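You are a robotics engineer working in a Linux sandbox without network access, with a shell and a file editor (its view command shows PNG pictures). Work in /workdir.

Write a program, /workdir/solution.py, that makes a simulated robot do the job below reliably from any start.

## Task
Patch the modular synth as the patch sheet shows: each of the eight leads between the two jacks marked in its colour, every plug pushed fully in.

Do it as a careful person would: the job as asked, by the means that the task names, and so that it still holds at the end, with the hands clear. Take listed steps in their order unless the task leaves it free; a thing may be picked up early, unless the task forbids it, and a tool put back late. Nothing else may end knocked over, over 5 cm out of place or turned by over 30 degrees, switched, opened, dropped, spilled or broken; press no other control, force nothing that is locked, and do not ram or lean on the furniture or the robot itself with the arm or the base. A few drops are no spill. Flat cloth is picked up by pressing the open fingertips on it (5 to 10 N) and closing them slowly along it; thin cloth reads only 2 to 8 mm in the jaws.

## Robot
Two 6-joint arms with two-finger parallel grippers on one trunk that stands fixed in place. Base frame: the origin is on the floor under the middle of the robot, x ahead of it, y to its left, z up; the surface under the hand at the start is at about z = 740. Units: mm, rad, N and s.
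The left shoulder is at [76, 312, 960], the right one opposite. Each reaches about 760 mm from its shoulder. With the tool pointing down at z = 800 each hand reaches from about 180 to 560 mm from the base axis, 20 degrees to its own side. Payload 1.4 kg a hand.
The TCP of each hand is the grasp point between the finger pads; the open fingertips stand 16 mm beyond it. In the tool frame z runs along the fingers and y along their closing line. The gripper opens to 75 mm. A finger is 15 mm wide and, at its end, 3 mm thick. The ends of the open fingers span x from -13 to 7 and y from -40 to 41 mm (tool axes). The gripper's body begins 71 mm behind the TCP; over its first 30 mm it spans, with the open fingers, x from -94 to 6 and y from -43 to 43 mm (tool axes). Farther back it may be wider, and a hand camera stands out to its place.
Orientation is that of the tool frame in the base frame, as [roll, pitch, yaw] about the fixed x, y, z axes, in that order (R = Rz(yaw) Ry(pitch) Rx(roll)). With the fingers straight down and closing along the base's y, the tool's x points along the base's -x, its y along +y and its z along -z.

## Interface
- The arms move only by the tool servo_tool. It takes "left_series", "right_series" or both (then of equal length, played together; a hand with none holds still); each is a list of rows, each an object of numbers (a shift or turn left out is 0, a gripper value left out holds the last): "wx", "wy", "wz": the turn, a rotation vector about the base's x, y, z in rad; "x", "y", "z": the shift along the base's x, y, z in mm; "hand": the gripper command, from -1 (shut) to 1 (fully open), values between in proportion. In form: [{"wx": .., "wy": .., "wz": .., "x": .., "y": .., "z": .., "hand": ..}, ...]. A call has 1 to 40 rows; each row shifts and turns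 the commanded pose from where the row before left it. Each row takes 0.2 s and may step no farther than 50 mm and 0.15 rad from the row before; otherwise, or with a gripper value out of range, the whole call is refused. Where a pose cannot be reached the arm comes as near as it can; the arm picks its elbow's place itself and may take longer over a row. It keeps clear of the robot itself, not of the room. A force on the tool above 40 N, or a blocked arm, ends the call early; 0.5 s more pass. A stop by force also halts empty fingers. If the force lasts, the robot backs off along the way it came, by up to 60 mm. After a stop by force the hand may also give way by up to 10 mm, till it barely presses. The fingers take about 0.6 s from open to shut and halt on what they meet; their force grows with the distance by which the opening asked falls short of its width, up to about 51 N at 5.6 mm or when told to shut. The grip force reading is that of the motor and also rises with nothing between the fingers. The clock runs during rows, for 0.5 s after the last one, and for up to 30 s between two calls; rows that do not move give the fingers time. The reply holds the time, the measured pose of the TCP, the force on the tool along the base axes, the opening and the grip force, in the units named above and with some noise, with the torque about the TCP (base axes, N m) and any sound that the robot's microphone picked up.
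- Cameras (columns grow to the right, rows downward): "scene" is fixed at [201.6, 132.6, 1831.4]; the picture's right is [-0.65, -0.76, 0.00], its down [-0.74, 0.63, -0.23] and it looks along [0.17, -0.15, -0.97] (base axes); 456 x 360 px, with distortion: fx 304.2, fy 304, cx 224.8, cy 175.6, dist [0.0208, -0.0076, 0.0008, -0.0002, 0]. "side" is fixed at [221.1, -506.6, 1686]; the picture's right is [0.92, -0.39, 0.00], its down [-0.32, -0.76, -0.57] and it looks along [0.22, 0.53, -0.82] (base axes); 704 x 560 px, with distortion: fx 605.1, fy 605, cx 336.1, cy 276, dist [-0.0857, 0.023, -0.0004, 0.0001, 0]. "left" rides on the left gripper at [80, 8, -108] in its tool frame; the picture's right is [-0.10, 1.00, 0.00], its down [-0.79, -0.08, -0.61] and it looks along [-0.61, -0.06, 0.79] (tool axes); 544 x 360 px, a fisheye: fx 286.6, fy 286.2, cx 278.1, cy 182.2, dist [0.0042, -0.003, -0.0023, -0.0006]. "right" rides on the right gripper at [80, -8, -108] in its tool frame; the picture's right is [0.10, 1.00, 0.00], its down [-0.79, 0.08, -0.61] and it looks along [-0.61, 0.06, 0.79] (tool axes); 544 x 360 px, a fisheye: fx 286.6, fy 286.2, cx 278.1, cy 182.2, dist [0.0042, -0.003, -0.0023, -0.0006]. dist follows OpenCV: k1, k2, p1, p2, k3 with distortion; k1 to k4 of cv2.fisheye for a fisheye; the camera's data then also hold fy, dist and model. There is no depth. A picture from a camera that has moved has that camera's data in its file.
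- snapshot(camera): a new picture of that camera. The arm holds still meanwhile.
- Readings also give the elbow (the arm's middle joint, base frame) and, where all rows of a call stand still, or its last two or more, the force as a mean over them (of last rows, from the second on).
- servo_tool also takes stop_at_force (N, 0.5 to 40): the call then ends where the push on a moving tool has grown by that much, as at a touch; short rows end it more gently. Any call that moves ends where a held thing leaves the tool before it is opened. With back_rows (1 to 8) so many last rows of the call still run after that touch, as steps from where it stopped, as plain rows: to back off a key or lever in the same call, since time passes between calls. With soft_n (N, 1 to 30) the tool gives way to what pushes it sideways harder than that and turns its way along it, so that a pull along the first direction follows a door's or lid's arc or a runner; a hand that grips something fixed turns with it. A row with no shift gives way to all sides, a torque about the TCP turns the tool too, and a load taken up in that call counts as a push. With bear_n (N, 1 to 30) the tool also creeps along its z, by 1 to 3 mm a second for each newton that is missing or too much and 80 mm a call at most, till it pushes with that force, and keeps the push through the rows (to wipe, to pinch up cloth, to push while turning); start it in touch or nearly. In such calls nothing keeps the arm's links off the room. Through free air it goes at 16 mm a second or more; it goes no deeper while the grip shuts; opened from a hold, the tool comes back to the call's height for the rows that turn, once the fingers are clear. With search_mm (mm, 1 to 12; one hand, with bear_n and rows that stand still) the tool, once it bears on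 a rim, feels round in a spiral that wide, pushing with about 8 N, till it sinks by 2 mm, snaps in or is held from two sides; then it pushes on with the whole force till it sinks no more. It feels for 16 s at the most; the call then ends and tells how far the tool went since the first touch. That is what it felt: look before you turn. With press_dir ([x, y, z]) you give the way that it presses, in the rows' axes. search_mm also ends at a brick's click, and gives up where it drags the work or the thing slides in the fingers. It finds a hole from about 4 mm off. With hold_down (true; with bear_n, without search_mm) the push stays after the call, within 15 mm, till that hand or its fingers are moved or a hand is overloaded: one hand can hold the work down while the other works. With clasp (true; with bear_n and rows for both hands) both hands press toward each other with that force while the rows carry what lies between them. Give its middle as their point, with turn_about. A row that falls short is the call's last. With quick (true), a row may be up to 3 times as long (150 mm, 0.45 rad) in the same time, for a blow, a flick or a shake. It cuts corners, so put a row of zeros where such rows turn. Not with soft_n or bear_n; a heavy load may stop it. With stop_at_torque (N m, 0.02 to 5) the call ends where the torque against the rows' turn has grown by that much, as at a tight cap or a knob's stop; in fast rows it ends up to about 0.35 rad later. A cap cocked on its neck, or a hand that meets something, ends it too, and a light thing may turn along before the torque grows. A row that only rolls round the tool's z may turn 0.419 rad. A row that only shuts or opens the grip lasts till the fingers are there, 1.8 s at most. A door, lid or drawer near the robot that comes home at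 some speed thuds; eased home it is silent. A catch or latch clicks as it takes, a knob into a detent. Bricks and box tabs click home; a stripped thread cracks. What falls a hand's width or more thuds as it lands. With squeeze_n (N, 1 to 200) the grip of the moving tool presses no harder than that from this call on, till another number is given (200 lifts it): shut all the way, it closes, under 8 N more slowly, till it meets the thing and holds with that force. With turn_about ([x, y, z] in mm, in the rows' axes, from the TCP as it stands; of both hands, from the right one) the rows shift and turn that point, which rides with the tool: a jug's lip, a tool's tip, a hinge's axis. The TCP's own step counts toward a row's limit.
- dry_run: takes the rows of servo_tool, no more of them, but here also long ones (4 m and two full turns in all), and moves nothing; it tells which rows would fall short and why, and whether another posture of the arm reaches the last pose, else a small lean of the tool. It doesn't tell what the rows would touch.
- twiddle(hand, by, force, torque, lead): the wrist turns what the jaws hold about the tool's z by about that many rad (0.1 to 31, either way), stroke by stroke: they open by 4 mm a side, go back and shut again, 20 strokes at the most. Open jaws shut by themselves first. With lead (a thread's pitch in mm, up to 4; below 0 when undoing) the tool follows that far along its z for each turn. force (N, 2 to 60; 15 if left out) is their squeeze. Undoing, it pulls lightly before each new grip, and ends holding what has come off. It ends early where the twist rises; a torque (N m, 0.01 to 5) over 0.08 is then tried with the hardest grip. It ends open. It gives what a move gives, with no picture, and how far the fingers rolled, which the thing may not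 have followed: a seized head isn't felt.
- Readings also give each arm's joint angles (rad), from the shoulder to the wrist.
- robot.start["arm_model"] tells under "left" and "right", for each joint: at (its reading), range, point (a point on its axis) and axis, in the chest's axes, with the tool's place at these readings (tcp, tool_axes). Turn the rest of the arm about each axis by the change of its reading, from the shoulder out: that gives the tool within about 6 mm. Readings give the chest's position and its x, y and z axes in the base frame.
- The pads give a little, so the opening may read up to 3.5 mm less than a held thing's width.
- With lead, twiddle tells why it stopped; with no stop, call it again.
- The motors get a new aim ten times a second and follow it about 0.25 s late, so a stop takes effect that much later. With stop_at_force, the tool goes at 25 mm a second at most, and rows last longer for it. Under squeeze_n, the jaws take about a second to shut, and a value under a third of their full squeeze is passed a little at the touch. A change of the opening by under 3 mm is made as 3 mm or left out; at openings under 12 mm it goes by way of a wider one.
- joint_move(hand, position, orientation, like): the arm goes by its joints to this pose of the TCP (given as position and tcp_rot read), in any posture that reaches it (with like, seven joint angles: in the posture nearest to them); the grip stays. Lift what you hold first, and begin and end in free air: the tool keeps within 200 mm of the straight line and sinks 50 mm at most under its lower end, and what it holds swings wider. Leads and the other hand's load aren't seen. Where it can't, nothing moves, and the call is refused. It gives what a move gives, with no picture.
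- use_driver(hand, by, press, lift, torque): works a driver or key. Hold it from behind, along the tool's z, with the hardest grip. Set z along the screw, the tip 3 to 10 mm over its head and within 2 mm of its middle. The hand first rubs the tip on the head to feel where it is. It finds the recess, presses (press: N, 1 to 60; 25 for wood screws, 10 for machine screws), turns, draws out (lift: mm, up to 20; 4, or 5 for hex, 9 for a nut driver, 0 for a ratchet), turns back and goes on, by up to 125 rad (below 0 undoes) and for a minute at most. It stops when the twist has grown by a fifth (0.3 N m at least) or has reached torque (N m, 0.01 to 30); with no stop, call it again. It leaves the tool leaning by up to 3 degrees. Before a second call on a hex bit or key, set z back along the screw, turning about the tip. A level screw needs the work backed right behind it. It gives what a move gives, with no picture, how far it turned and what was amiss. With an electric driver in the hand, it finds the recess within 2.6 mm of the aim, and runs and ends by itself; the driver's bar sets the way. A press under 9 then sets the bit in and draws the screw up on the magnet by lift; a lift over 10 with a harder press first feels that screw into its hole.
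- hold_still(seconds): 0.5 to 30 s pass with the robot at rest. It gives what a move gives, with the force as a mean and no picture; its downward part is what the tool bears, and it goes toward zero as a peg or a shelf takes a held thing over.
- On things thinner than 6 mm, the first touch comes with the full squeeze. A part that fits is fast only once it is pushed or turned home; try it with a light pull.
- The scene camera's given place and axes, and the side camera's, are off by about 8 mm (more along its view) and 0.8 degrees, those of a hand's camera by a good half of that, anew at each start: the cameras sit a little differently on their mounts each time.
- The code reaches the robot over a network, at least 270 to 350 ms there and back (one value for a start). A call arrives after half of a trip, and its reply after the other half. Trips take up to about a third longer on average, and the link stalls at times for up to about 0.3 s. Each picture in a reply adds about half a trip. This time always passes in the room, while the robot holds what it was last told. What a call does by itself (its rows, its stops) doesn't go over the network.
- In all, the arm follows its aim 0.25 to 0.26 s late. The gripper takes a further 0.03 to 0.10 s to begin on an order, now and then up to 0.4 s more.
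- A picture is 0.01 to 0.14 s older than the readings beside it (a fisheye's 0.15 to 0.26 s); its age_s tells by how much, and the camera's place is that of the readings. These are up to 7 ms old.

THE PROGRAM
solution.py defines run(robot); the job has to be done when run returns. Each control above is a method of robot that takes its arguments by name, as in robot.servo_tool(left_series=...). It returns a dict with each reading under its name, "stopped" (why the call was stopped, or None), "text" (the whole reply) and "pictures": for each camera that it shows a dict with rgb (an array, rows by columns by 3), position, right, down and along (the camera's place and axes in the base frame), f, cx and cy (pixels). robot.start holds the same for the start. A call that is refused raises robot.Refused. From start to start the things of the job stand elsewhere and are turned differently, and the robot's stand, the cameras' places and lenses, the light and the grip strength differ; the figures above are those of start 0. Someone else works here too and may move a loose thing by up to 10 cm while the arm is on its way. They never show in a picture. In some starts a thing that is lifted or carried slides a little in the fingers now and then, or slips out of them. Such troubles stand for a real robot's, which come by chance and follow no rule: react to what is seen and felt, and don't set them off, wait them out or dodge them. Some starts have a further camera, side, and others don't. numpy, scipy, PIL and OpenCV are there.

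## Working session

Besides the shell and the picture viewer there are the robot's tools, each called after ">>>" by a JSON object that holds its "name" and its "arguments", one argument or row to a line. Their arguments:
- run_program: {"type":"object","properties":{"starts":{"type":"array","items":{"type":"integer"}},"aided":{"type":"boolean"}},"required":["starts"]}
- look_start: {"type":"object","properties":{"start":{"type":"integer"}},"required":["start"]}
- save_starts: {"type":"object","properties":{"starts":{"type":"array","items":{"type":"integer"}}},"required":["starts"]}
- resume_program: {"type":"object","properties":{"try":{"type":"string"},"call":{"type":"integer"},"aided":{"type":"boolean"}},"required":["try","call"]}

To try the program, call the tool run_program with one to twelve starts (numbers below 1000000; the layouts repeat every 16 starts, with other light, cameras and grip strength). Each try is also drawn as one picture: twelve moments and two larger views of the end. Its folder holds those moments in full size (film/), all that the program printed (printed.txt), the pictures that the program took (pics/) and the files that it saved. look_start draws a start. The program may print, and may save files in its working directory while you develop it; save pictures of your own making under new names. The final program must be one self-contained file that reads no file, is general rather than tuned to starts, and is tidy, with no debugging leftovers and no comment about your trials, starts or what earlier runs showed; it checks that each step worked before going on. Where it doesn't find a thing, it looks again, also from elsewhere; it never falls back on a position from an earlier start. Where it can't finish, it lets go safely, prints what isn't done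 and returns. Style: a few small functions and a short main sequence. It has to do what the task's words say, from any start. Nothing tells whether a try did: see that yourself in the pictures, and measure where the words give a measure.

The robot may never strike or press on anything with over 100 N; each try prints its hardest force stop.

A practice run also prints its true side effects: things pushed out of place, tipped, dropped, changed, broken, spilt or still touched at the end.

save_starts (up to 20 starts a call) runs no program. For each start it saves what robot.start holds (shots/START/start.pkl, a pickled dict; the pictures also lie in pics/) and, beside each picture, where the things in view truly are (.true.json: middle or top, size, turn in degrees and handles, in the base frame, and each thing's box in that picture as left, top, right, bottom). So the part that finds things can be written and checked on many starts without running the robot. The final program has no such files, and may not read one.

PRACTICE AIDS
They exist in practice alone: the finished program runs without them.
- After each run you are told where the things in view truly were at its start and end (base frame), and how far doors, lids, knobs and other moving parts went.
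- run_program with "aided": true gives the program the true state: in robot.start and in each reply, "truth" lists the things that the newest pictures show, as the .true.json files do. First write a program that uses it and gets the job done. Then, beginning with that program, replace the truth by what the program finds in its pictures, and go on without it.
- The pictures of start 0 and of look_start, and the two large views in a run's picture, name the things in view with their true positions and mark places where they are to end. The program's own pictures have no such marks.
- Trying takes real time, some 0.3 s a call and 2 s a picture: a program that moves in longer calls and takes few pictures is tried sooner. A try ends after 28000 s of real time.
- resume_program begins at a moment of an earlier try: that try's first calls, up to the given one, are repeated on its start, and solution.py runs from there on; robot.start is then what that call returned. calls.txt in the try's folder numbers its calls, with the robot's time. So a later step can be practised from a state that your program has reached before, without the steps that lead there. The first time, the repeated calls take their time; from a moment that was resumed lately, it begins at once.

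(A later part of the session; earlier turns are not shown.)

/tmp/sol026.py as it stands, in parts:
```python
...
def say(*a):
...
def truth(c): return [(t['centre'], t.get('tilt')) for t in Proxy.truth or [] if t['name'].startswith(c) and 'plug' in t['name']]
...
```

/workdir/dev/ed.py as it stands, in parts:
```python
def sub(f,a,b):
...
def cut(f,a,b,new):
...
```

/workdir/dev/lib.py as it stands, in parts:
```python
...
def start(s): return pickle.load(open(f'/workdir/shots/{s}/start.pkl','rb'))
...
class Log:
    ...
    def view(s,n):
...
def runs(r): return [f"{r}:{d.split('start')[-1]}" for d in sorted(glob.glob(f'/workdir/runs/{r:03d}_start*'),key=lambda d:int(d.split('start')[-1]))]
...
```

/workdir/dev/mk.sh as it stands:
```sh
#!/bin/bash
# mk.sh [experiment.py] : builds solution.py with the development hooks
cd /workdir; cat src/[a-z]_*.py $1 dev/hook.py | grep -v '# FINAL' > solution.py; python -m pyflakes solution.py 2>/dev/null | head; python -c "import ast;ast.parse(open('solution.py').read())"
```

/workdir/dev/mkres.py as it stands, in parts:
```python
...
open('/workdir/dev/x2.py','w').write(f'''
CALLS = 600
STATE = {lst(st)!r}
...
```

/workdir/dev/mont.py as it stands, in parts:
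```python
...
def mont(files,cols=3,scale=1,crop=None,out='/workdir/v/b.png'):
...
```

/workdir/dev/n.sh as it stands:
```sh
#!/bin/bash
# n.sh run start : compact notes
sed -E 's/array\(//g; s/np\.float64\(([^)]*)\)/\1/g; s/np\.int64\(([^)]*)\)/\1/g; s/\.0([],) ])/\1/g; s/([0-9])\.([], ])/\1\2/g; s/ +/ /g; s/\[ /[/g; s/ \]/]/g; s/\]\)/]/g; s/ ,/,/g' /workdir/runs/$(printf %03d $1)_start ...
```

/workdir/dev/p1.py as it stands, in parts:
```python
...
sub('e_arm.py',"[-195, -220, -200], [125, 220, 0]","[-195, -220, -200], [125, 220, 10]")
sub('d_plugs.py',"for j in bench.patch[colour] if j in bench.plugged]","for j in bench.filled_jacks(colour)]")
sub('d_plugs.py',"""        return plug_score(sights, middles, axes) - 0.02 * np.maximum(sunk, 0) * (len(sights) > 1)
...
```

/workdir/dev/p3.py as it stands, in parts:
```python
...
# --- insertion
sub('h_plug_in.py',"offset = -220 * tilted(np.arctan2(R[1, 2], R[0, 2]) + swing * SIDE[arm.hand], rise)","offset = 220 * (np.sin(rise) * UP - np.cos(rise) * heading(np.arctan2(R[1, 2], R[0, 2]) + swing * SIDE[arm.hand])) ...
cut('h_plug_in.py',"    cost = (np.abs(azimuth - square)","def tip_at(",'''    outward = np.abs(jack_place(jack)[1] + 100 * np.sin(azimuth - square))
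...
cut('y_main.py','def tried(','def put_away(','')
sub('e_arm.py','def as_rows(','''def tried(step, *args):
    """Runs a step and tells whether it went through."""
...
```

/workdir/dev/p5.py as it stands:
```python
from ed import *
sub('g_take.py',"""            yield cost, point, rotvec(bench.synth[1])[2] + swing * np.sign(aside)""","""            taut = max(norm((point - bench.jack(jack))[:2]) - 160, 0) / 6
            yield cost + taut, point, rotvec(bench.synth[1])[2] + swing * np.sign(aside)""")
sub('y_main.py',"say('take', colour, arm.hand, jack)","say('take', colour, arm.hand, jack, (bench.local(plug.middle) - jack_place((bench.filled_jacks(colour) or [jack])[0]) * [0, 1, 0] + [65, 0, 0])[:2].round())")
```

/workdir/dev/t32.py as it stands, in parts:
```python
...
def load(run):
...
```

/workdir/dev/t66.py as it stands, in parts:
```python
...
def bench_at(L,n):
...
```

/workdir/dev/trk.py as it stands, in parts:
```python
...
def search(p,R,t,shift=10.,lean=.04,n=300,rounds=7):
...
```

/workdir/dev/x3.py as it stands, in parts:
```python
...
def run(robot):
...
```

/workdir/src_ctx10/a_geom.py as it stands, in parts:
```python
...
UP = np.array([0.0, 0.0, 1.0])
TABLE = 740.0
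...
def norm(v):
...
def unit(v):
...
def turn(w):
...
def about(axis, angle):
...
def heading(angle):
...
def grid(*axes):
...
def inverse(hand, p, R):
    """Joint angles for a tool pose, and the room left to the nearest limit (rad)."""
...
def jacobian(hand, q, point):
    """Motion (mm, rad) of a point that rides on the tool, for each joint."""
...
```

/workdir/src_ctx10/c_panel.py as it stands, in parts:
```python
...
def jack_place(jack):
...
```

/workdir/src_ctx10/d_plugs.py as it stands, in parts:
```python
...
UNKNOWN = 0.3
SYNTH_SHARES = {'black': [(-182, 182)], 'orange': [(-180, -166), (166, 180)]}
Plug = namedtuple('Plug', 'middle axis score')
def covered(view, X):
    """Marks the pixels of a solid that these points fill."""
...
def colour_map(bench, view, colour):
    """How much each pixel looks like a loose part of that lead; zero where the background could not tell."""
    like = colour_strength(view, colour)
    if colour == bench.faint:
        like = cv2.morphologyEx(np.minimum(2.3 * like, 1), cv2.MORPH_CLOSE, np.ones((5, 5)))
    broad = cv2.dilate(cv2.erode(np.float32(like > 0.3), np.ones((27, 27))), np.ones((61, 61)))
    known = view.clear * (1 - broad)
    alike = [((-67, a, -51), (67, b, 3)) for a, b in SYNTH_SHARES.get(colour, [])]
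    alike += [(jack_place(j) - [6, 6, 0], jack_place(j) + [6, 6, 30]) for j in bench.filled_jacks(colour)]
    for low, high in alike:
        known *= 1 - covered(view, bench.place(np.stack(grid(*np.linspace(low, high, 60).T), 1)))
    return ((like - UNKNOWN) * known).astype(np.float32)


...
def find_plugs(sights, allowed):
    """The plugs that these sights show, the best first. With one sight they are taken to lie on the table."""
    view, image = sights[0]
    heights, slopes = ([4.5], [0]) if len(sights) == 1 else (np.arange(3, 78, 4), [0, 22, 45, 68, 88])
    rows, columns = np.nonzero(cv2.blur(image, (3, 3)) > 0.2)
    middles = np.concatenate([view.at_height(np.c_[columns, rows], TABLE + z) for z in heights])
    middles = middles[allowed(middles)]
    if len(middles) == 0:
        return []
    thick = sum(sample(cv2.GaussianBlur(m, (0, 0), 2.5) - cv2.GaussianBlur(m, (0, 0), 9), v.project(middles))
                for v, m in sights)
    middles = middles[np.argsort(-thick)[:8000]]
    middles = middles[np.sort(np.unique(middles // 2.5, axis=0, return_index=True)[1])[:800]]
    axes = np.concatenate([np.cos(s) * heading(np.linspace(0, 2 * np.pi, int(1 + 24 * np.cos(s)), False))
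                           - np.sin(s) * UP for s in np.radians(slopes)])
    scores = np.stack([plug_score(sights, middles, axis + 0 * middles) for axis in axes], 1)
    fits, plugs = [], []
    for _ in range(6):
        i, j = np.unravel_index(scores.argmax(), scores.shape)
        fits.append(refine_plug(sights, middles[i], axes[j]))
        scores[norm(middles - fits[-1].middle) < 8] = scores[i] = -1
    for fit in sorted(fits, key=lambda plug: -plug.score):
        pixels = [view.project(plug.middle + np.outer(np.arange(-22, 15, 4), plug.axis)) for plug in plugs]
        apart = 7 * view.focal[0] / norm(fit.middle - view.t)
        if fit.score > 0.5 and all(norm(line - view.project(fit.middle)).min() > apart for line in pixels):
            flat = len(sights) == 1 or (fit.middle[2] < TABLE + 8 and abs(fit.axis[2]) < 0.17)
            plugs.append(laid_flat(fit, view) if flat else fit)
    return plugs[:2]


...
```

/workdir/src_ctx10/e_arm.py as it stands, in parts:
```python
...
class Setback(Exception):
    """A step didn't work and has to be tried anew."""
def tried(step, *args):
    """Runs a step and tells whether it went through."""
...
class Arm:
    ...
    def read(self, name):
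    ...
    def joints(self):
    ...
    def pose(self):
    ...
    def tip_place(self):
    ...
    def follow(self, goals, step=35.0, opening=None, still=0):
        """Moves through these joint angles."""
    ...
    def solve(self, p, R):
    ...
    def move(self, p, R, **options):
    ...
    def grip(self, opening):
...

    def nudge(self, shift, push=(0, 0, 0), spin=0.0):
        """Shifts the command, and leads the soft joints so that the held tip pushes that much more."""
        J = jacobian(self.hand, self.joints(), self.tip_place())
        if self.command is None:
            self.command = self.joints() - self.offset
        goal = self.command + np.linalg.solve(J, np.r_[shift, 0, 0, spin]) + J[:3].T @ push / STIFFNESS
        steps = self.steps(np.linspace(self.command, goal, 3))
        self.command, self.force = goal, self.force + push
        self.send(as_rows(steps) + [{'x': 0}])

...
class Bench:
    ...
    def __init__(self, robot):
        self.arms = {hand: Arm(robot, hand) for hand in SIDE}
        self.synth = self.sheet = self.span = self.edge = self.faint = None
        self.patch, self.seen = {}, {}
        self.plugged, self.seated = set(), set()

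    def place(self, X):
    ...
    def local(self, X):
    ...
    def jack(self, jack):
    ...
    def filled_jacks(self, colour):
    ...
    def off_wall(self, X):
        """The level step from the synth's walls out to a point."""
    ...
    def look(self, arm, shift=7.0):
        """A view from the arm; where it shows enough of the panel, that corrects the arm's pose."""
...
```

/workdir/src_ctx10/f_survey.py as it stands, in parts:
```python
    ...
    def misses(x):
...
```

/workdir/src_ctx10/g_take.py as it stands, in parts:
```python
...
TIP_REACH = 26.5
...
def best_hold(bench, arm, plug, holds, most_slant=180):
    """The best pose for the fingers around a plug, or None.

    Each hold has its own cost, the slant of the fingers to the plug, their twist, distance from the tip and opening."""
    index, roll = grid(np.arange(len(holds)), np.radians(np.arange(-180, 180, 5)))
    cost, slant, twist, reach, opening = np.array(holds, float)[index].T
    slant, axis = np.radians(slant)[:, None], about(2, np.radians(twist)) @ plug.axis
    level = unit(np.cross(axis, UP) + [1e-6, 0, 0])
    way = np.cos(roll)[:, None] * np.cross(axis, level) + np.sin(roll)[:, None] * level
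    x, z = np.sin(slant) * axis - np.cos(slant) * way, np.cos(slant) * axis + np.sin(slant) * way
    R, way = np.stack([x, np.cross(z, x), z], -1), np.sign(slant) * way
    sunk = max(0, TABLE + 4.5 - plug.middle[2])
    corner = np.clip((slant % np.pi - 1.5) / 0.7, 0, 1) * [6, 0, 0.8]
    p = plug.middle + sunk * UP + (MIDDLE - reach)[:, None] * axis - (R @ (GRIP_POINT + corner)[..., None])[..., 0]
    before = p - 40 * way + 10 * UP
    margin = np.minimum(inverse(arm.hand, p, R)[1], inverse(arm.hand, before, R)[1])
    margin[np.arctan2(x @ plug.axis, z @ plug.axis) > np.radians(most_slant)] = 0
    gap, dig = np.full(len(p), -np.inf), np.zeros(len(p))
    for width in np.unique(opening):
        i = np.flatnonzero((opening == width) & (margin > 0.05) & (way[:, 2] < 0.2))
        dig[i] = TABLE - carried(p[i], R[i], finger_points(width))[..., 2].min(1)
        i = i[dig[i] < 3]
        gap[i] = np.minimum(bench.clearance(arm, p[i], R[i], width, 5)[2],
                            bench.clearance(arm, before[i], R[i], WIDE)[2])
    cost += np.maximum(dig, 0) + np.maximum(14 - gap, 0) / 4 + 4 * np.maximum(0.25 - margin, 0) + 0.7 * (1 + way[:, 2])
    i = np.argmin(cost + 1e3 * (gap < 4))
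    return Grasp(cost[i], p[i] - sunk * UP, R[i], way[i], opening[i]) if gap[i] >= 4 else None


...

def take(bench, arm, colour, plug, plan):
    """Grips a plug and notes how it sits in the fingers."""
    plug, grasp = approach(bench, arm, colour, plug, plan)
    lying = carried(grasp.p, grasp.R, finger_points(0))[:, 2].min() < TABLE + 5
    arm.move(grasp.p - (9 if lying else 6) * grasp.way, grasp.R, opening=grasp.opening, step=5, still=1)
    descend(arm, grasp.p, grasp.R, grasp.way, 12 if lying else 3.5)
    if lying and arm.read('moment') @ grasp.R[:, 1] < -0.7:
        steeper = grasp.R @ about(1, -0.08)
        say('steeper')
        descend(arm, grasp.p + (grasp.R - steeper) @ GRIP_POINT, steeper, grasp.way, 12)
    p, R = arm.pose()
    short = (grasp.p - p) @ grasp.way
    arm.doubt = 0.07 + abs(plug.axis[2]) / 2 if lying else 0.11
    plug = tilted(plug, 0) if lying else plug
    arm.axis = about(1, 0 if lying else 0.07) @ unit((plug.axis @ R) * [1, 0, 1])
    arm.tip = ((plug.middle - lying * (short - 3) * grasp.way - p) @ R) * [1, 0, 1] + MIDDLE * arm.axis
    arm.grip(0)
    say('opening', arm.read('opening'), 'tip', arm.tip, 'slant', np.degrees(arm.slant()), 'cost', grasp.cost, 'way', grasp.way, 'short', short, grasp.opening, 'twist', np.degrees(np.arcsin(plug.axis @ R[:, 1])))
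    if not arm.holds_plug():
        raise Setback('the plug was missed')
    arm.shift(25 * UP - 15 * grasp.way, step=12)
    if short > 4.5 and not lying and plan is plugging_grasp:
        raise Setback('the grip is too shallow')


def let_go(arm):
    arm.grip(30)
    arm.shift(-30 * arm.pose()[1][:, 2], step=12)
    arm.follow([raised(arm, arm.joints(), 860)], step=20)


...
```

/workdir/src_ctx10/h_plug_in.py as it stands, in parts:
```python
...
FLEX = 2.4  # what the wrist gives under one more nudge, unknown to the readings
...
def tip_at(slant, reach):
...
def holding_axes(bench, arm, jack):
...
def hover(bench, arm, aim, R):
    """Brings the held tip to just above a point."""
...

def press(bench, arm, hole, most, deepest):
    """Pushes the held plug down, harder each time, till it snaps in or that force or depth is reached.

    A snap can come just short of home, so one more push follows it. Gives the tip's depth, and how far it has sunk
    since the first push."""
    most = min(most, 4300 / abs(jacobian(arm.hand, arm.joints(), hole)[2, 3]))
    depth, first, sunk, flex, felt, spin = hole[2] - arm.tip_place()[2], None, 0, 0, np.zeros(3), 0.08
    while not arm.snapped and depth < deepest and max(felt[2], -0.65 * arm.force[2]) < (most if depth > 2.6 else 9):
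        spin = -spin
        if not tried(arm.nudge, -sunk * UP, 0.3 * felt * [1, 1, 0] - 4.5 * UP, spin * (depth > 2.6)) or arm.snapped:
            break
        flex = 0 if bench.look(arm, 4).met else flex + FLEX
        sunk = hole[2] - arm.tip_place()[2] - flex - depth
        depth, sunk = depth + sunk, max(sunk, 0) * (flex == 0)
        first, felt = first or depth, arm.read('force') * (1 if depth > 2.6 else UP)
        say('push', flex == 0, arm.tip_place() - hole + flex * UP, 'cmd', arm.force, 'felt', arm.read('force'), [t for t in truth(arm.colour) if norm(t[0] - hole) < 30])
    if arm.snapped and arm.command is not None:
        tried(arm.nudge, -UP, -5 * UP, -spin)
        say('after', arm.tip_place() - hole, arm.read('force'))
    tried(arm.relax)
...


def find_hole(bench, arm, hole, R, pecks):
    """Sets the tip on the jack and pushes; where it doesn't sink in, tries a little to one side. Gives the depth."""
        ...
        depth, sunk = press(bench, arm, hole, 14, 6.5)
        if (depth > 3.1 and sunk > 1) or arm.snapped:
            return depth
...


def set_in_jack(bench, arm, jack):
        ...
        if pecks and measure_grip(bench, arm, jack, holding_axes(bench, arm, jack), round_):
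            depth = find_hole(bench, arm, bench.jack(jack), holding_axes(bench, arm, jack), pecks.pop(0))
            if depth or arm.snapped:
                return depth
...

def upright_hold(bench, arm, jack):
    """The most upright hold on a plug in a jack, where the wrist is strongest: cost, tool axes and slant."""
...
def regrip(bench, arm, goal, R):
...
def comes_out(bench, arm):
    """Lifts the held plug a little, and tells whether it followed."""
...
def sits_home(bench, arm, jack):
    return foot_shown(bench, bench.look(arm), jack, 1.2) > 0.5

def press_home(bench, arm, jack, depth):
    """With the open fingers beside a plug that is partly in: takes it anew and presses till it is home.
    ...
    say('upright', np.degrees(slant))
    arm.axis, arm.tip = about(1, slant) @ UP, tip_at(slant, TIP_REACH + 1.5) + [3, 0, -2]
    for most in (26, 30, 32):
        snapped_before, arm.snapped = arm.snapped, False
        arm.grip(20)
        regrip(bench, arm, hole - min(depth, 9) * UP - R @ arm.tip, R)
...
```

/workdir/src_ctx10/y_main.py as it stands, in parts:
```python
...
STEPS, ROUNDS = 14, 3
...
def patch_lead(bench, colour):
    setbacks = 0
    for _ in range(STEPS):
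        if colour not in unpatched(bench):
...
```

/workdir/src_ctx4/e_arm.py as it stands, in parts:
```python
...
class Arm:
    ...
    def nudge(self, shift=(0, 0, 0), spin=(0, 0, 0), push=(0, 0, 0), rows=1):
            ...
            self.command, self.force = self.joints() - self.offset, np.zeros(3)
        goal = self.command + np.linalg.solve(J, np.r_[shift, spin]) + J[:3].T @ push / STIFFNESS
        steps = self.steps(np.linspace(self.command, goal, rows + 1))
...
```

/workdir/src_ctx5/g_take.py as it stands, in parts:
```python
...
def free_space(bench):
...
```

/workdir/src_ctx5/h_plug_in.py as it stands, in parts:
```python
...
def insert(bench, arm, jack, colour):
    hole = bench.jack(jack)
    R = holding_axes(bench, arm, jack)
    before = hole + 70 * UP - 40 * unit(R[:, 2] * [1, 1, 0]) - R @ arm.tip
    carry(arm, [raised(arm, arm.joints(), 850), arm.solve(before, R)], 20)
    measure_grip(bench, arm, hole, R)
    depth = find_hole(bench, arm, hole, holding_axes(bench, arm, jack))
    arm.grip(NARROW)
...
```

```bash
cd /workdir/dev; python - <<'E'
import pickle,collections,numpy as np
T=pickle.load(open('/tmp/T.pk','rb'))
S=[t for t in T if t['stage']==2]
print(collections.Counter((t['rounds'],t['end']) for t in S))
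for t in S:
    if t['rounds']>=2: print(t['r'],t['n'],t['c'][:3],t['j'],t['rounds'],t['end'],'d1',t['d1'],'tilt',round(t['tilt']),t.get('fmax'),end=' | ')
print()
for r in sorted({t['r'] for t in S}): print(r,[int(t.get('fmax',0)) for t in S if t['r']==r])
E
grep -h -o "foot (., [0-9]*) [0-9]* [0-9.]*" ../runs/0{27,29,30}_start*/notes.txt | awk '{printf "%.1f\n",$NF}' | sort | uniq -c | paste -sd' '
```

```text
Counter({(1, 'ok'): 278, (2, 'ok'): 41, (3, 'ok'): 11, (2, 'ok?'): 9, (3, 'did not snap in'): 7, (3, 'ok?'): 5, (1, 'does not stand in its '): 3, (0, 'does not stand in its '): 3})
27:24 835 pur 0.7 2 ok d1 7.24 tilt 0 36.0 | 27:24 1173 pin 1.11 3 did not snap in d1 3.32 tilt 8 40.5 | 27:25 277 yel 0.2 2 ok d1 4.65 tilt 8 27.0 | 27:27 729 blu 1.8 2 ok d1 6.7 tilt 2 36.0 | 29:28 516 gre 1.6 3 ok? d1 7.28 tilt 2 40.5 | 29:31 374 ora 0.0 3 ok d1 4.75 tilt 8 45.0 | 29:31 760 blu 1.8 2 ok d1 5.03 tilt 4 31.5 | 29:31 856 blu 0.5 2 ok d1 6.78 tilt 4 31.5 | 29:31 1028 pur 0.7 2 ok d1 6.95 tilt 2 27.0 | 29:31 1120 bla 0.8 2 ok? d1 5.6 tilt 4 36.0 | 29:31 1297 pin 1.11 2 ok? d1 7.29 tilt 2 40.5 | 29:31 1397 pin 0.6 2 ok d1 6.81 tilt 2 31.5 | 29:34 382 ora 0.0 2 ok d1 6.99 tilt 4 40.5 | 29:34 557 gre 0.3 2 ok? d1 8.19 tilt 2 40.5 | 29:34 725 blu 0.5 2 ok d1 9.04 tilt 4 27.0 | 29:34 1160 pin 1.11 3 ok d1 4.92 tilt 6 36.0 | 29:35 1032 pur 0.7 2 ok d1 6.82 tilt 2 31.5 | 29:35 1447 pin 0.6 2 ok d1 6.57 tilt 4 40.5 | 29:37 416 ora 0.0 2 ok d1 6.64 tilt 2 36.0 | 29:37 531 gre 1.6 2 ok? d1 6.96 tilt 2 31.5 | 29:37 905 pur 0.7 2 ok d1 6.74 tilt 4 27.0 | 29:37 1106 bla 1.10 2 ok? d1 8.3 tilt 2 40.5 | 29:37 1305 pin 1.11 2 ok d1 6.77 tilt 4 36.0 | 29:39 180 yel 1.4 3 did not snap in d1 7.29 tilt 2 40.5 | 29:39 1351 gre 0.3 3 ok? d1 7.61 tilt 0 49.5 | 29:39 1602 blu 0.5 3 ok? d1 6.98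 tilt 2 40.5 | 29:39 1861 bla 0.8 3 ok? d1 6.45 tilt 4 36.0 | 29:39 2225 pin 1.11 2 ok d1 7.31 tilt 10 45.0 | 29:42 355 ora 1.5 2 ok d1 4.8 tilt 4 31.5 | 30:30 128 red 0.1 2 ok d1 5.43 tilt 10 31.5 | 30:30 301 yel 0.2 2 ok d1 6.18 tilt 4 27.0 | 30:30 646 gre 0.3 3 did not snap in d1 7.82 tilt 2 40.5 | 30:30 904 gre 0.3 3 ok d1 7.48 tilt 8 40.5 | 30:30 1100 blu 0.5 2 ok d1 3.75 tilt 10 31.5 | 30:30 1297 pur 0.7 2 ok d1 3.45 tilt 10 27.0 | 30:30 2686 pin 0.6 3 ok d1 3.41 tilt 2 40.5 | 30:32 344 ora 1.5 2 ok d1 6.82 tilt 2 31.5 | 30:32 755 gre 1.6 2 ok? d1 5.66 tilt 4 40.5 | 30:32 857 gre 0.3 2 ok d1 5.06 tilt 12 31.5 | 30:32 1578 bla 0.8 2 ok d1 4.8 tilt 6 36.0 | 30:32 1850 bla 1.10 2 ok d1 6.47 tilt 4 31.5 | 30:32 2030 pin 1.11 2 ok? d1 6.1 tilt 6 40.5 | 30:32 2463 ora 0.0 3 did not snap in d1 3.47 tilt 12 40.5 | 30:33 615 ora 0.0 3 did not snap in d1 3.66 tilt 12 45.0 | 30:33 1089 blu 0.5 2 ok d1 4.21 tilt 10 31.5 | 30:33 1550 pin 0.6 2 ok d1 7.71 tilt 2 40.5 | 30:36 384 ora 0.0 2 ok d1 7.92 tilt 2 36.0 | 30:36 712 blu 0.5 2 ok d1 3.53 tilt 6 27.0 | 30:36 942 bla 0.8 2 ok d1 4.29 tilt 6 27.0 | 30:38 207 yel 1.4 2 ok? d1 6.74 tilt 6 40.5 | 30:38 379 yel 0.2 2 ok d1 5.18 tilt 4 31.5 | 30:38 579 ora 0.0 2 ok d1 4.89 tilt 10 31.5 | 30:38 864 gre 0.3 2 ok d1 7.89 tilt 0 40.5 | 30:38 1496 pin 1.11 3 did not snap in d1 4.55 tilt 6 49.5 | 30:41 274 yel 0.2 2 ok d1 5.99 tilt 6 36.0 | 30:41 371 ora 1.5 2 ok? d1 6.79 tilt 4 36.0 | 30:41 472 ora 0.0 2 ok d1 6.15 tilt 6 36.0 | 30:41 807 blu 0.5 3 ok d1 6.75 tilt 4 40.5 | 30:41 1293 pin 0.6 3 ok d1 6.45 tilt 8 45.0 | 30:46 564 gre 0.3 3 ok? d1 7.35 tilt 8 40.5 | 30:46 760 blu 0.5 3 ok d1 4.15 tilt 12 40.5 | 30:46 1257 pin 0.6 3 ok d1 7.28 tilt 2 49.5 | 30:51 270 yel 0.2 2 ok d1 6.32 tilt 6 31.5 | 30:51 430 ora 0.0 3 ok d1 3.91 tilt 8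 40.5 | 30:51 701 blu 1.8 2 ok d1 5.18 tilt 2 31.5 | 30:51 961 pur 0.7 2 ok d1 6.25 tilt 6 36.0 | 30:51 1179 bla 1.10 2 ok d1 3.58 tilt 12 31.5 | 30:51 1596 pin 0.6 3 ok d1 3.11 tilt 10 36.0 | 30:55 744 blu 0.5 2 ok d1 3.85 tilt 8 31.5 | 30:55 1159 pin 0.6 2 ok d1 7.17 tilt 0 40.5 | 30:55 1301 pin 1.11 3 ok d1 4.15 tilt 8 36.0 | 30:58 680 blu 1.8 2 ok d1 7.24 tilt 0 31.5 | 30:58 1211 pin 1.11 3 did not snap in d1 4.09 tilt 4 45.0 | 
27:24 [18, 18, 9, 13, 13, 18, 9, 18, 36, 13, 36, 13, 18, 18, 40, 18, 22]
27:25 [18, 13, 18, 27, 13, 18, 18, 9, 18, 18, 4, 9, 9, 9, 18, 36]
27:27 [9, 13, 18, 31, 9, 13, 13, 9, 36, 9, 22, 13, 9, 9, 13]
27:29 [18, 27, 9, 9, 22, 31, 13, 18, 9, 13, 18, 13, 13, 9, 9, 18]
29:28 [9, 13, 18, 22, 9, 18, 40, 13, 13, 36, 9, 22, 18, 27, 22, 36]
29:30 [13, 13, 13, 13, 9, 31, 40, 9, 22, 13, 13, 13, 18]
29:31 [9, 13, 13, 13, 9, 45, 9, 9, 31, 31, 9, 27, 36, 13, 40, 31]
29:34 [13, 13, 13, 13, 18, 40, 9, 40, 27, 27, 4, 13, 13, 13, 13, 36]
29:35 [13, 9, 18, 13, 18, 13, 9, 9, 27, 13, 13, 31, 18, 4, 18, 40]
29:37 [9, 13, 36, 22, 4, 36, 31, 13, 13, 13, 13, 27, 27, 40, 13, 36]
29:39 [18, 18, 40, 9, 22, 13, 18, 18, 49, 13, 40, 18, 13, 36, 18, 36, 45]
29:42 [9, 13, 9, 9, 31, 13, 4, 13, 9, 27, 9, 13, 31, 18, 18, 18]
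30:30 [18, 31, 13, 27, 9, 18, 31, 40, 40, 13, 31, 9, 27, 18, 27, 0, 18, 40]
30:32 [13, 13, 18, 13, 31, 0, 40, 31, 9, 27, 9, 31, 31, 36, 31, 9, 40, 40]
30:33 [13, 22, 13, 13, 9, 36, 45, 18, 18, 13, 31, 18, 13, 13, 13, 40, 27]
30:36 [13, 18, 13, 13, 27, 36, 9, 4, 22, 27, 9, 13, 27, 18, 18, 31]
30:38 [9, 13, 40, 31, 18, 31, 13, 0, 40, 9, 9, 18, 9, 18, 13, 13, 49]
30:41 [9, 13, 13, 36, 36, 36, 13, 13, 13, 40, 13, 13, 18, 13, 9, 45]
30:46 [13, 13, 9, 18, 9, 13, 22, 40, 18, 40, 18, 18, 27, 9, 49, 9]
30:51 [27, 13, 27, 31, 9, 40, 9, 13, 31, 13, 22, 36, 22, 31, 18, 36]
30:55 [9, 18, 9, 18, 9, 22, 18, 9, 22, 31, 13, 22, 13, 9, 40, 36]
30:58 [18, 13, 13, 18, 9, 27, 9, 13, 31, 27, 13, 9, 31, 18, 9, 45, 13]
     33 0.0       2 0.1       1 0.3       4 0.4       2 0.5       3 0.6       6 0.7       8 0.8      15 0.9     251 1.0
```

```bash
cd /workdir/dev; cat ed.py; python - <<'E'
import re,subprocess,numpy as np
from lib import runs
V=[]
for r in runs(27)+runs(29)+runs(30):
    txt=subprocess.run(['./n.sh',*r.split(':')],capture_output=True,text=True).stdout
    st=1;cur=[]
    for l in txt.splitlines():
        if '] upright' in l: st=2
        if '] take' in l: st=1;cur=[]
        m=re.search(r'push True \[(\S+) (\S+) (\S+)\]',l)
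        if m and -float(m[3])>2.6: cur.append((np.hypot(float(m[1]),float(m[2])),st,l[:7]))
        if 'DONE' in l and cur: V.append((*max(cur),r)); cur=[]
print(sorted([(round(float(v[0]),1),*v[1:]) for v in V])[::-1][:14])
E
```

```text
def sub(f,a,b):
    f='/workdir/src/'+f; s=open(f).read(); assert s.count(a)==1,(f,a,s.count(a)); open(f,'w').write(s.replace(a,b))
def cut(f,a,b,new):
    f='/workdir/src/'+f; s=open(f).read(); i=s.index(a); j=s.index(b,i) if b else len(s); open(f,'w').write(s[:i]+new+s[j:])
[(16.1, 1, '[561 88', '29:39'), (10.1, 1, '[1203 1', '29:34'), (9.5, 1, '[180 28', '29:30'), (8.0, 1, '[2265 3', '29:39'), (6.5, 2, '[2212 3', '29:39'), (6.3, 1, '[967 14', '27:29'), (5.9, 2, '[2235 4', '29:42'), (5.8, 1, '[216 35', '29:28'), (5.0, 2, '[1450 2', '30:55'), (5.0, 1, '[885 13', '30:46'), (5.0, 1, '[451 72', '29:31'), (4.6, 2, '[1522 2', '29:35'), (4.1, 2, '[1742 2', '30:51'), (4.1, 2, '[1645 2', '30:33')]
```

```bash
cd /workdir/dev; python - <<'E'
from ed import *
# nudge takes a whole turn
sub('e_arm.py','''    def nudge(self, shift, push=(0, 0, 0), spin=0.0):
        """Shifts the command, and leads the soft joints so that the held tip pushes that much more."""''','''    def nudge(self, shift, push=(0, 0, 0), spin=(0, 0, 0)):
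        """Shifts and turns the command at the held tip, and leads the soft joints so that it pushes that much more."""''')
sub('e_arm.py','np.r_[shift, 0, 0, spin]','np.r_[shift, spin]')
sub('e_arm.py','''        self.patch, self.seen = {}, {}
        self.plugged, self.seated = set(), set()''','''        self.patch, self.seen, self.misses = {}, {}, []
        self.plugged, self.seated, self.blocked = set(), set(), set()''')
cut('h_plug_in.py','def press(bench','def find_hole','''def easing(arm, rock):
    """A small turn about the held tip toward the plug's standing upright, but for that rock forth or back."""
    (p, R), tip = arm.pose(), arm.tip_place()
    w = np.cross(R @ arm.axis, -UP) + rock * R[:, 1]
    w = unit(w) * min(norm(w), 0.06)
    return w * (inverse(arm.hand, tip + turn(w) @ (p - tip), turn(w) @ R)[1] > 0.02)


def press(bench, arm, hole, most, deepest):
    """Pushes the held plug down, harder each time, till it snaps in or that force or depth is reached.

    A pin that leans wedges in the jack, so the plug is set upright, twirled a little, and rocked where it stalls.
    A snap can come just short of home, so one more push follows it. Gives the tip's depth (0 if it has slid off the
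    jack), and how far it has sunk since the first push."""
    most = min(most, 4300 / abs(jacobian(arm.hand, arm.joints(), hole)[2, 3]))
    depth, first, sunk, flex, felt, stalls = hole[2] - arm.tip_place()[2], None, 0, 0, np.zeros(3), 0
    for twirl in np.outer([-0.08, 0.08] * 8, UP):
        inside, force = depth > 2.6, max(felt[2], -0.65 * arm.force[2])
        more, stalls = force < (most if inside else 9), stalls + (inside and sunk < 0.5 and force > 11)
        if arm.snapped or depth > deepest or not (more or (inside and stalls <= 5)):
            break
        spin = inside * (twirl + easing(arm, 0.06 * np.sin(stalls * np.pi / 2)))
        if not tried(arm.nudge, -sunk * UP, 0.3 * felt * [1, 1, 0] - 4.5 * more * UP, spin) or arm.snapped:
            break
        met = bench.look(arm, 4).met
        flex, miss = 0 if met else flex + FLEX * more, arm.tip_place() - hole
        say('push', met > 0, miss + flex * UP, 'cmd', arm.force, 'felt', arm.read('force'), stalls, truth(arm.colour))
        if met and norm(miss[:2]) > 5:
            depth = 0
            break
        depth, sunk = -miss[2] - flex, max(-miss[2] - depth, 0) * (met > 0)
        first, felt = first or depth, arm.read('force') * (1 if depth > 2.6 else UP)
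    if arm.snapped and arm.command is not None:
        tried(arm.nudge, -UP, -5 * UP, -twirl)
        say('after', arm.tip_place() - hole, arm.read('force'))
    tried(arm.relax)
    return depth, depth - (first or depth)


def sweep(bench, arm, hole, R):
    """Circles a jack with the held pin, to push away a cord that lies on its nut."""
    hover(bench, arm, hole, R)
    angles = np.arange(1, 13) * np.pi / 4
    tips = hole + np.minimum(4 * angles, 11)[:, None] * heading(angles) - np.minimum(angles / 2, 1)[:, None] * UP
    arm.follow([arm.solve(tip - R @ arm.tip, R) for tip in (*tips, tips[-1] + 12 * UP)], step=5)
    arm.move(hole + 10 * UP - R @ arm.tip, R, step=6)


''')
sub('h_plug_in.py','if (depth > 3.1 and sunk > 1) or arm.snapped:','if (depth > 5 and sunk > 1) or arm.snapped:')
sub('h_plug_in.py','''            depth = find_hole(bench, arm, bench.jack(jack), holding_axes(bench, arm, jack), pecks.pop(0))
''','''            R = holding_axes(bench, arm, jack)
            if jack in bench.blocked:
                sweep(bench, arm, bench.jack(jack), R)
            depth = find_hole(bench, arm, bench.jack(jack), R, pecks.pop(0))
''')
sub('h_plug_in.py','arm.axis, arm.tip = about(1, slant) @ UP, tip_at(slant, TIP_REACH + 1.5) + [3, 0, -2]','arm.axis, arm.tip = -UP @ R, tip_at(slant, TIP_REACH + 1.5) + [3, 0, -2]')
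sub('h_plug_in.py','for most in (26, 30, 32):','for most in (26, 30, 0):')
sub('h_plug_in.py','''        snapped_before, arm.snapped = arm.snapped, False
        arm.grip(20)''','''        snapped_before, arm.snapped = arm.snapped, False
        arm.grip(20)''')
# flat plugs
sub('d_plugs.py','(fit.middle[2] < TABLE + 8 and abs(fit.axis[2]) < 0.17)','(fit.middle[2] < TABLE + 8 + 12 * max(fit.axis[2], 0) and fit.axis[2] > -0.17)')
E
grep -n "def press_home" -A36 ../src/h_plug_in.py
```

```text
223:def press_home(bench, arm, jack, depth):
224-    """With the open fingers beside a plug that is partly in: takes it anew and presses till it is home.
225-
226-    That is when it sits on the nut and has snapped or, as a snap may go unheard, hardly sinks any more. A plug that has
227-    snapped but isn't seen on the nut is pressed once more."""
228-    hole = bench.jack(jack)
229-    _, R, slant = upright_hold(bench, arm, jack)
230-    if R is None:
231-        raise Setback('the plug cannot be pressed from here')
232-    say('upright', np.degrees(slant))
233-    arm.axis, arm.tip = -UP @ R, tip_at(slant, TIP_REACH + 1.5) + [3, 0, -2]
234-    for most in (26, 30, 0):
235-        snapped_before, arm.snapped = arm.snapped, False
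236-        arm.grip(20)
237-        regrip(bench, arm, hole - min(depth, 9) * UP - R @ arm.tip, R)
238-        if arm.read('opening') < 6.5:
239-            if snapped_before:
240-                return
241-            bench.plugged.discard(jack)
242-            raise Setback('the plug does not stand in its jack')
243-        depth, sunk = press(bench, arm, hole, most, 18)
244-        if snapped_before or ((arm.snapped or (most > 26 and sunk < 2)) and sits_home(bench, arm, jack)):
245-            return
246-    if not arm.snapped:
247-        if comes_out(bench, arm):
248-            bench.plugged.discard(jack)
249-        raise Setback('the plug did not snap in')
250-
251-
252-def seat(bench, arm, jack, depth):
253-    """Presses a plug home that stands in its jack, and draws the hand back."""
254-    if not (arm.snapped and sits_home(bench, arm, jack)):
255-        arm.grip(20)
256-        press_home(bench, arm, jack, depth)
257-    bench.seated.add(jack)
258-    arm.grip(NARROW)
259-    arm.shift(-45 * arm.pose()[1][:, 2], step=12)
```

```bash
cd /workdir/dev; python - <<'E'
from ed import *
cut('h_plug_in.py','def press_home','def seat','''def press_home(bench, arm, jack, depth):
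    """With the open fingers beside a plug that is partly in: takes it anew and presses till it is home.

    That is when it sits on the nut and has snapped or, as a snap may go unheard, has borne the hardest push. A plug
    that has snapped but isn't seen on the nut is pressed once more; one that won't go in is drawn out again."""
    hole = bench.jack(jack)
    _, R, slant = upright_hold(bench, arm, jack)
    if R is None:
        raise Setback('the plug cannot be pressed from here')
    say('upright', np.degrees(slant))
    arm.axis, arm.tip = -UP @ R, tip_at(slant, TIP_REACH + 1.5) + [3, 0, -2]
    for most in (26, 30, 30):
        snapped_before, arm.snapped = arm.snapped, False
        arm.grip(20)
        regrip(bench, arm, hole - min(depth, 9) * UP - R @ arm.tip, R)
        if arm.read('opening') < 6.5:
            if snapped_before:
                return
            bench.plugged.discard(jack)
            raise Setback('the plug does not stand in its jack')
        depth = press(bench, arm, hole, most, 18)[0]
        if snapped_before or ((arm.snapped or most > 26) and sits_home(bench, arm, jack)):
            return
        if not arm.snapped and (most > 26 or depth == 0):
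            break
    bench.blocked.add(jack)
    if comes_out(bench, arm):
        bench.plugged.discard(jack)
    raise Setback('the plug did not snap in')


''')
sub('h_plug_in.py','jack, 1.2) > 0.5','jack, 1.2) > 0.6')
# black on the light parts of the panel
sub('d_plugs.py',"SYNTH_SHARES = {'black': [(-182, 182)], 'orange': [(-180, -166), (166, 180)]}",
"""SYNTH_SHARES = {'orange': [((-67, y, -51), (67, y + 14, 3)) for y in (-180, 166)],
                'black': [((-67, y, -51), (67, y + 18, 3)) for y in (-182, 164)]
                + [((-67, y, -1), (67, y + 59, 1)) for y in (-112, 53)]
                + [((-67, -182, -51), (-26, 182, 3)), ((24, -182, -1), (67, 182, 19))]}""")
sub('d_plugs.py','''    alike = [((-67, a, -51), (67, b, 3)) for a, b in SYNTH_SHARES.get(colour, [])]
    alike += [(jack_place(j) - [6, 6, 0], jack_place(j) + [6, 6, 30]) for j in bench.filled_jacks(colour)]
    for low, high in alike:''','''    plugged = [(jack_place(j) - [6, 6, 0], jack_place(j) + [6, 6, 30]) for j in bench.filled_jacks(colour)]
    for low, high in SYNTH_SHARES.get(colour, []) + plugged:''')
# memory of failed takes
sub('g_take.py','''    cost += np.maximum(dig, 0) +''','''    failed = sum(((R * axes).sum((1, 2)) > 2.85) for at, axes in bench.misses if norm(at - plug.middle) < 20)
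    cost, gap = cost + 2 * failed, np.where(failed > 1, -np.inf, gap)
    cost += np.maximum(dig, 0) +''')
sub('g_take.py','''def take(bench, arm, colour, plug, plan):
    """Grips a plug and notes how it sits in the fingers."""''','''def grip_plug(bench, arm, colour, plug, plan):
    """Grips a plug and notes how it sits in the fingers."""''')
sub('g_take.py','''def let_go(arm):''','''def take(bench, arm, colour, plug, plan):
    """Takes a plug; a way that fails is noted, so that another is chosen next time."""
    try:
        grip_plug(bench, arm, colour, plug, plan)
    except Setback:
        bench.misses.append((plug.middle, arm.pose()[1]))
        raise


def let_go(arm):''')
sub('y_main.py','''    setbacks = 0
    for _ in range(STEPS):''','''    setbacks, bench.misses = 0, []
    for _ in range(STEPS):''')
E
cat > t100.py <<'E'
# find_plugs for a colour from pairs of logged views
from t66 import *
L=Log(sys.argv[1]); c=sys.argv[2]; ims=[]
for grp in sys.argv[3:]:
    ns=list(map(int,grp.split(','))); b=bench_at(L,ns[0]); S=[]
    for n in ns:
        v=L.view(n)
        if v.met: t=time.time(); S.append((n,v,colour_map(b,v,c))); t=time.time()-t
    for i in range(len(S)):
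        for j in range(i):
            if norm(S[i][1].t-S[j][1].t)>90:
                print(S[i][0],S[j][0],[(b.local(q.middle).round().tolist(),round(np.degrees(np.arcsin(-q.axis[2]))),round(float(q.score),2)) for q in find_plugs([S[i][1:],S[j][1:]],free_space(b,c))],round(t,2))
    ims+=[np.repeat(np.clip(255*(m[::-1,::-1,None]+.3),0,255).astype(np.uint8),3,2) for n,v,m in S]
mont(ims[:6],2)
E
python t100.py 30:30 black 1689,1691,1693,1695 1698,1701,1704,1707 1709,1711,1713,1715 1717,1719,1722,1725 1728,1731,1734,1737 1740,1743,1746,1749
```

```text
1691 1689 [] 0.22
1693 1691 [] 0.22
1695 1689 [] 0.22
1695 1691 [([-19.0, -133.0, 15.0], 61, 0.55)] 0.22
1695 1693 [] 0.22
1701 1698 [] 0.26
1704 1698 [] 0.26
1704 1701 [] 0.26
1707 1698 [([-19.0, -135.0, 21.0], 84, 0.52)] 0.26
1707 1701 [] 0.26
1707 1704 [] 0.26
1711 1709 [] 0.24
1713 1709 [] 0.24
1713 1711 [] 0.24
1715 1709 [] 0.24
1715 1711 [] 0.24
1715 1713 [] 0.24
1719 1717 [] 0.24
1722 1717 [] 0.24
1722 1719 [] 0.24
1725 1717 [([-18.0, -132.0, 16.0], 75, 0.5)] 0.24
1725 1719 [([-20.0, -134.0, 22.0], 85, 0.72)] 0.24
1725 1722 [] 0.24
1731 1728 [] 0.21
1737 1728 [] 0.21
1743 1740 [] 0.22
1746 1740 [([-18.0, -137.0, 30.0], 49, 0.57)] 0.22
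1746 1743 [] 0.22
1749 1740 [] 0.22
1749 1743 [] 0.22
1749 1746 [] 0.22
```

```bash
cd /workdir/dev; cat > t101.py <<'E'
# redo the logged searches for a colour
from t66 import *
from multiprocessing import Pool
c=sys.argv[2]
def job(r):
    L=Log(r); txt=subprocess.run(['./n.sh',*r.split(':')],capture_output=True,text=True).stdout; out=[]
    for m in list(re.finditer(r'\[(\d+) \d+s\] found '+c+r' (\[.*?\]) \[',txt))[:5]:
        n=int(m[1]); k=len(re.findall(r'\] met ',re.split(r'\] (?:found|DONE|SETBACK|lay|survey) ',txt[:m.start()])[-1]))
        ns=[x for x in sorted(L.looks) if x<=n][-max(k,1):]; b=bench_at(L,n); S=[]; F=[]
        for x in ns:
            v=L.view(x)
            if v.met or k==0: s=v,colour_map(b,v,c); F+=[find_plugs([s,o],free_space(b,c)) for o in S if norm(o[0].t-v.t)>90]; S.append(s)
        if k==0: F=[find_plugs(S,free_space(b,c))]
        F=sorted(filter(None,F),key=lambda p:-p[0].score); old=re.findall(r'\(\[(\S+), (\S+), (\S+)\], \S+, (\S+), ([\d.]+)',m[2])
        new=F[0][0] if F else None
        same=(new is None and not old) or (new is not None and old and min(norm(new.middle-np.array(o[:3],float)) for o in old)<6)
        onpanel=[(b.local(q.middle).round().tolist(),round(float(q.score),2)) for f in F for q in f if norm(b.off_wall(q.middle))==0]
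        if not same or onpanel: out.append(f"{r} {n} k{k} old {old[:1]} new {new and (new.middle.round(),round(float(new.score),2))} panel {onpanel}")
        else: out.append('.')
    return out
with Pool(4) as P:
    for o in P.imap(job,[x for a in sys.argv[1].split(',') for x in runs(int(a))]): print(' '.join(x if x=='.' else '\n'+x for x in o),end=' ',flush=True)
E
nproc; time python t101.py 29,30 black
```

```text
2
. . . . . . . . . . . . . . . . . . . . . . . . . . 
30:32 1578 k0 old [('366', '-48', '744', '0', '0.82')] new (array([366., -48., 744.]), 0.82) panel [([64.0, 24.0, -48.0], 0.54)] . 
30:32 1699 k4 old [('457', '-72', '746', '-12', '0.59')] new (array([457., -70., 744.]), 0.59) panel [([-16.0, -42.0, 17.0], 0.58)] . . . . . . . . . . . . . . . . . . . . . 
real	1m34.468s
user	3m0.056s
sys	0m4.694s
```

```bash
cd /workdir/dev; python - <<'E'
from ed import *
sub('d_plugs.py','''    plugged = [(jack_place(j) - [6, 6, 0], jack_place(j) + [6, 6, 30]) for j in bench.filled_jacks(colour)]
    for low, high in SYNTH_SHARES.get(colour, []) + plugged:
        known *= 1 - covered(view, bench.place(np.stack(grid(*np.linspace(low, high, 60).T), 1)))''','''    feet = map(jack_place, bench.plugged if colour == 'black' else bench.filled_jacks(colour))
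    for low, high in SYNTH_SHARES.get(colour, []) + [(foot - [6, 6, 0], foot + [6, 6, 30]) for foot in feet]:
        filling = grid(*[np.linspace(a, b, min(60, int(b - a))) for a, b in zip(low, high)])
        known *= 1 - covered(view, bench.place(np.stack(filling, 1)))''')
E
python t100.py 30:30 black 1689,1691,1693,1695 1698,1701,1704,1707 1709,1711,1713,1715 1717,1719,1722,1725 1740,1743,1746,1749 | grep -v "\[\]"; python t100.py 30:32 black $(python -c "
from lib import *
L=Log('30:32'); print(','.join(str(n) for n in sorted(L.looks) if 1687<n<=1699))")
```

```text
1695 1691 [([-19.0, -133.0, 15.0], 61, 0.55)] 0.07
1707 1698 [([-19.0, -135.0, 21.0], 84, 0.52)] 0.08
1725 1717 [([-18.0, -132.0, 16.0], 75, 0.5)] 0.07
1725 1719 [([-20.0, -134.0, 22.0], 85, 0.72)] 0.07
1746 1740 [([-16.0, -141.0, 28.0], 44, 0.55)] 0.07
1693 1690 [] 0.08
1696 1690 [] 0.08
1696 1693 [([-88.0, -88.0, -48.0], 0, 0.55)] 0.08
1699 1690 [] 0.08
1699 1693 [([-89.0, -84.0, -48.0], 0, 0.57)] 0.08
1699 1696 [([-89.0, -85.0, -48.0], 0, 0.59)] 0.08
```

```bash
cd /workdir/dev; sed -n '655,662p' ../runs/030_start30/calls.txt | cut -c1-120; python mkres.py 30:30 659 "arm = bench.arms['right']; arm.colour = 'green'; arm.tip = np.array([22.9, 0, 20.7]); arm.axis = about(1, np.radians(60.5)) @ UP; arm.doubt = 0.11; arm.width = 8.6
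    def first():
        depth = set_in_jack(bench, arm, (0, 3)); bench.plugged.add((0, 3)); seat(bench, arm, (0, 3), depth); say('DONE', 'green', (0, 3), arm.snapped)
    if not tried(first):
        free_hand(bench, arm, 'green'); patch_lead(bench, 'green')
    patch_lead(bench, 'blue')"; sed -i 's/^CALLS = 600/CALLS = 480/' x2.py; cd ..; dev/mk.sh dev/x2.py
```

```text
655 1007.4 s servo_tool
656 1008.4 s servo_tool
657 1009.6 s servo_tool
658 1011.3 s servo_tool
659 1012.9 s servo_tool
660 1015.4 s servo_tool
661 1020.6 s servo_tool
662 1020.9 s snapshot
```

>>> {"name": "resume_program", "arguments": {
  "try": "runs/030_start30",
  "call": 659,
  "aided": true
}}

```text
start 30: the program ran to its end; ended at 1682 s after 466 calls; force stops 0; side effects: patch blue is still touched; picture: runs/032_start30/film.png
truly, at the start (base frame, mm): red synth lead middle [556.0, 306.0, 742.0]; red patch plug middle [553.0, 207.0, 745.0], turned -167.0 degrees; red patch plug middle [592.0, 207.0, 745.0], turned 5.0 degrees; orange synth lead middle [701.0, -427.0, 742.0]; orange patch plug middle [662.0, -339.0, 745.0], turned -168.0 degrees; orange patch plug middle [685.0, -323.0, 745.0], turned -163.0 degrees; yellow synth lead middle [370.0, -312.0, 742.0]; yellow patch plug middle [368.0, -210.0, 745.0], turned 179.0 degrees; yellow patch plug middle [408.0, -217.0, 745.0], turned -145.0 degrees; green synth lead middle [484.0, 309.0, 742.0]; green patch plug middle [482.0, 204.0, 745.0], turned -174.0 degrees; green patch plug middle [516.0, 217.0, 745.0], turned -174.0 degrees; blue synth lead middle [646.0, 310.0, 742.0]; blue patch plug middle [649.0, 207.0, 745.0], turned 0.0 degrees; blue patch plug middle [688.0, 216.0, 745.0], turned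 -6.0 degrees; purple synth lead middle [510.0, -418.0, 742.0]
truly, at the end (base frame, mm): red synth lead middle [501.0, 66.0, 821.0]; red patch plug middle [500.0, 34.0, 803.0], turned 136.0 degrees; red patch plug middle [461.0, 52.0, 803.0], turned 21.0 degrees; orange synth lead middle [504.0, 1.0, 826.0]; orange patch plug middle [521.0, -46.0, 803.0], turned 15.0 degrees; orange patch plug middle [454.0, 79.0, 803.0], turned -164.0 degrees; yellow synth lead middle [487.0, -9.0, 816.0]; yellow patch plug middle [514.0, -19.0, 803.0], turned 26.0 degrees; yellow patch plug middle [468.0, 26.0, 803.0], turned 155.0 degrees; green synth lead middle [554.0, -27.0, 829.0]; green patch plug middle [474.0, -1.0, 803.0], turned 178.0 degrees; green patch plug middle [527.0, -73.0, 803.0], turned 143.0 degrees; blue synth lead middle [515.0, -76.0, 833.0]; blue patch plug middle [541.0, -126.0, 803.0], turned 165.0 degrees; blue patch plug middle [488.0, -54.0, 803.0], turned -77.0 degrees; purple synth lead middle [510.0, -418.0, 742.0]
```

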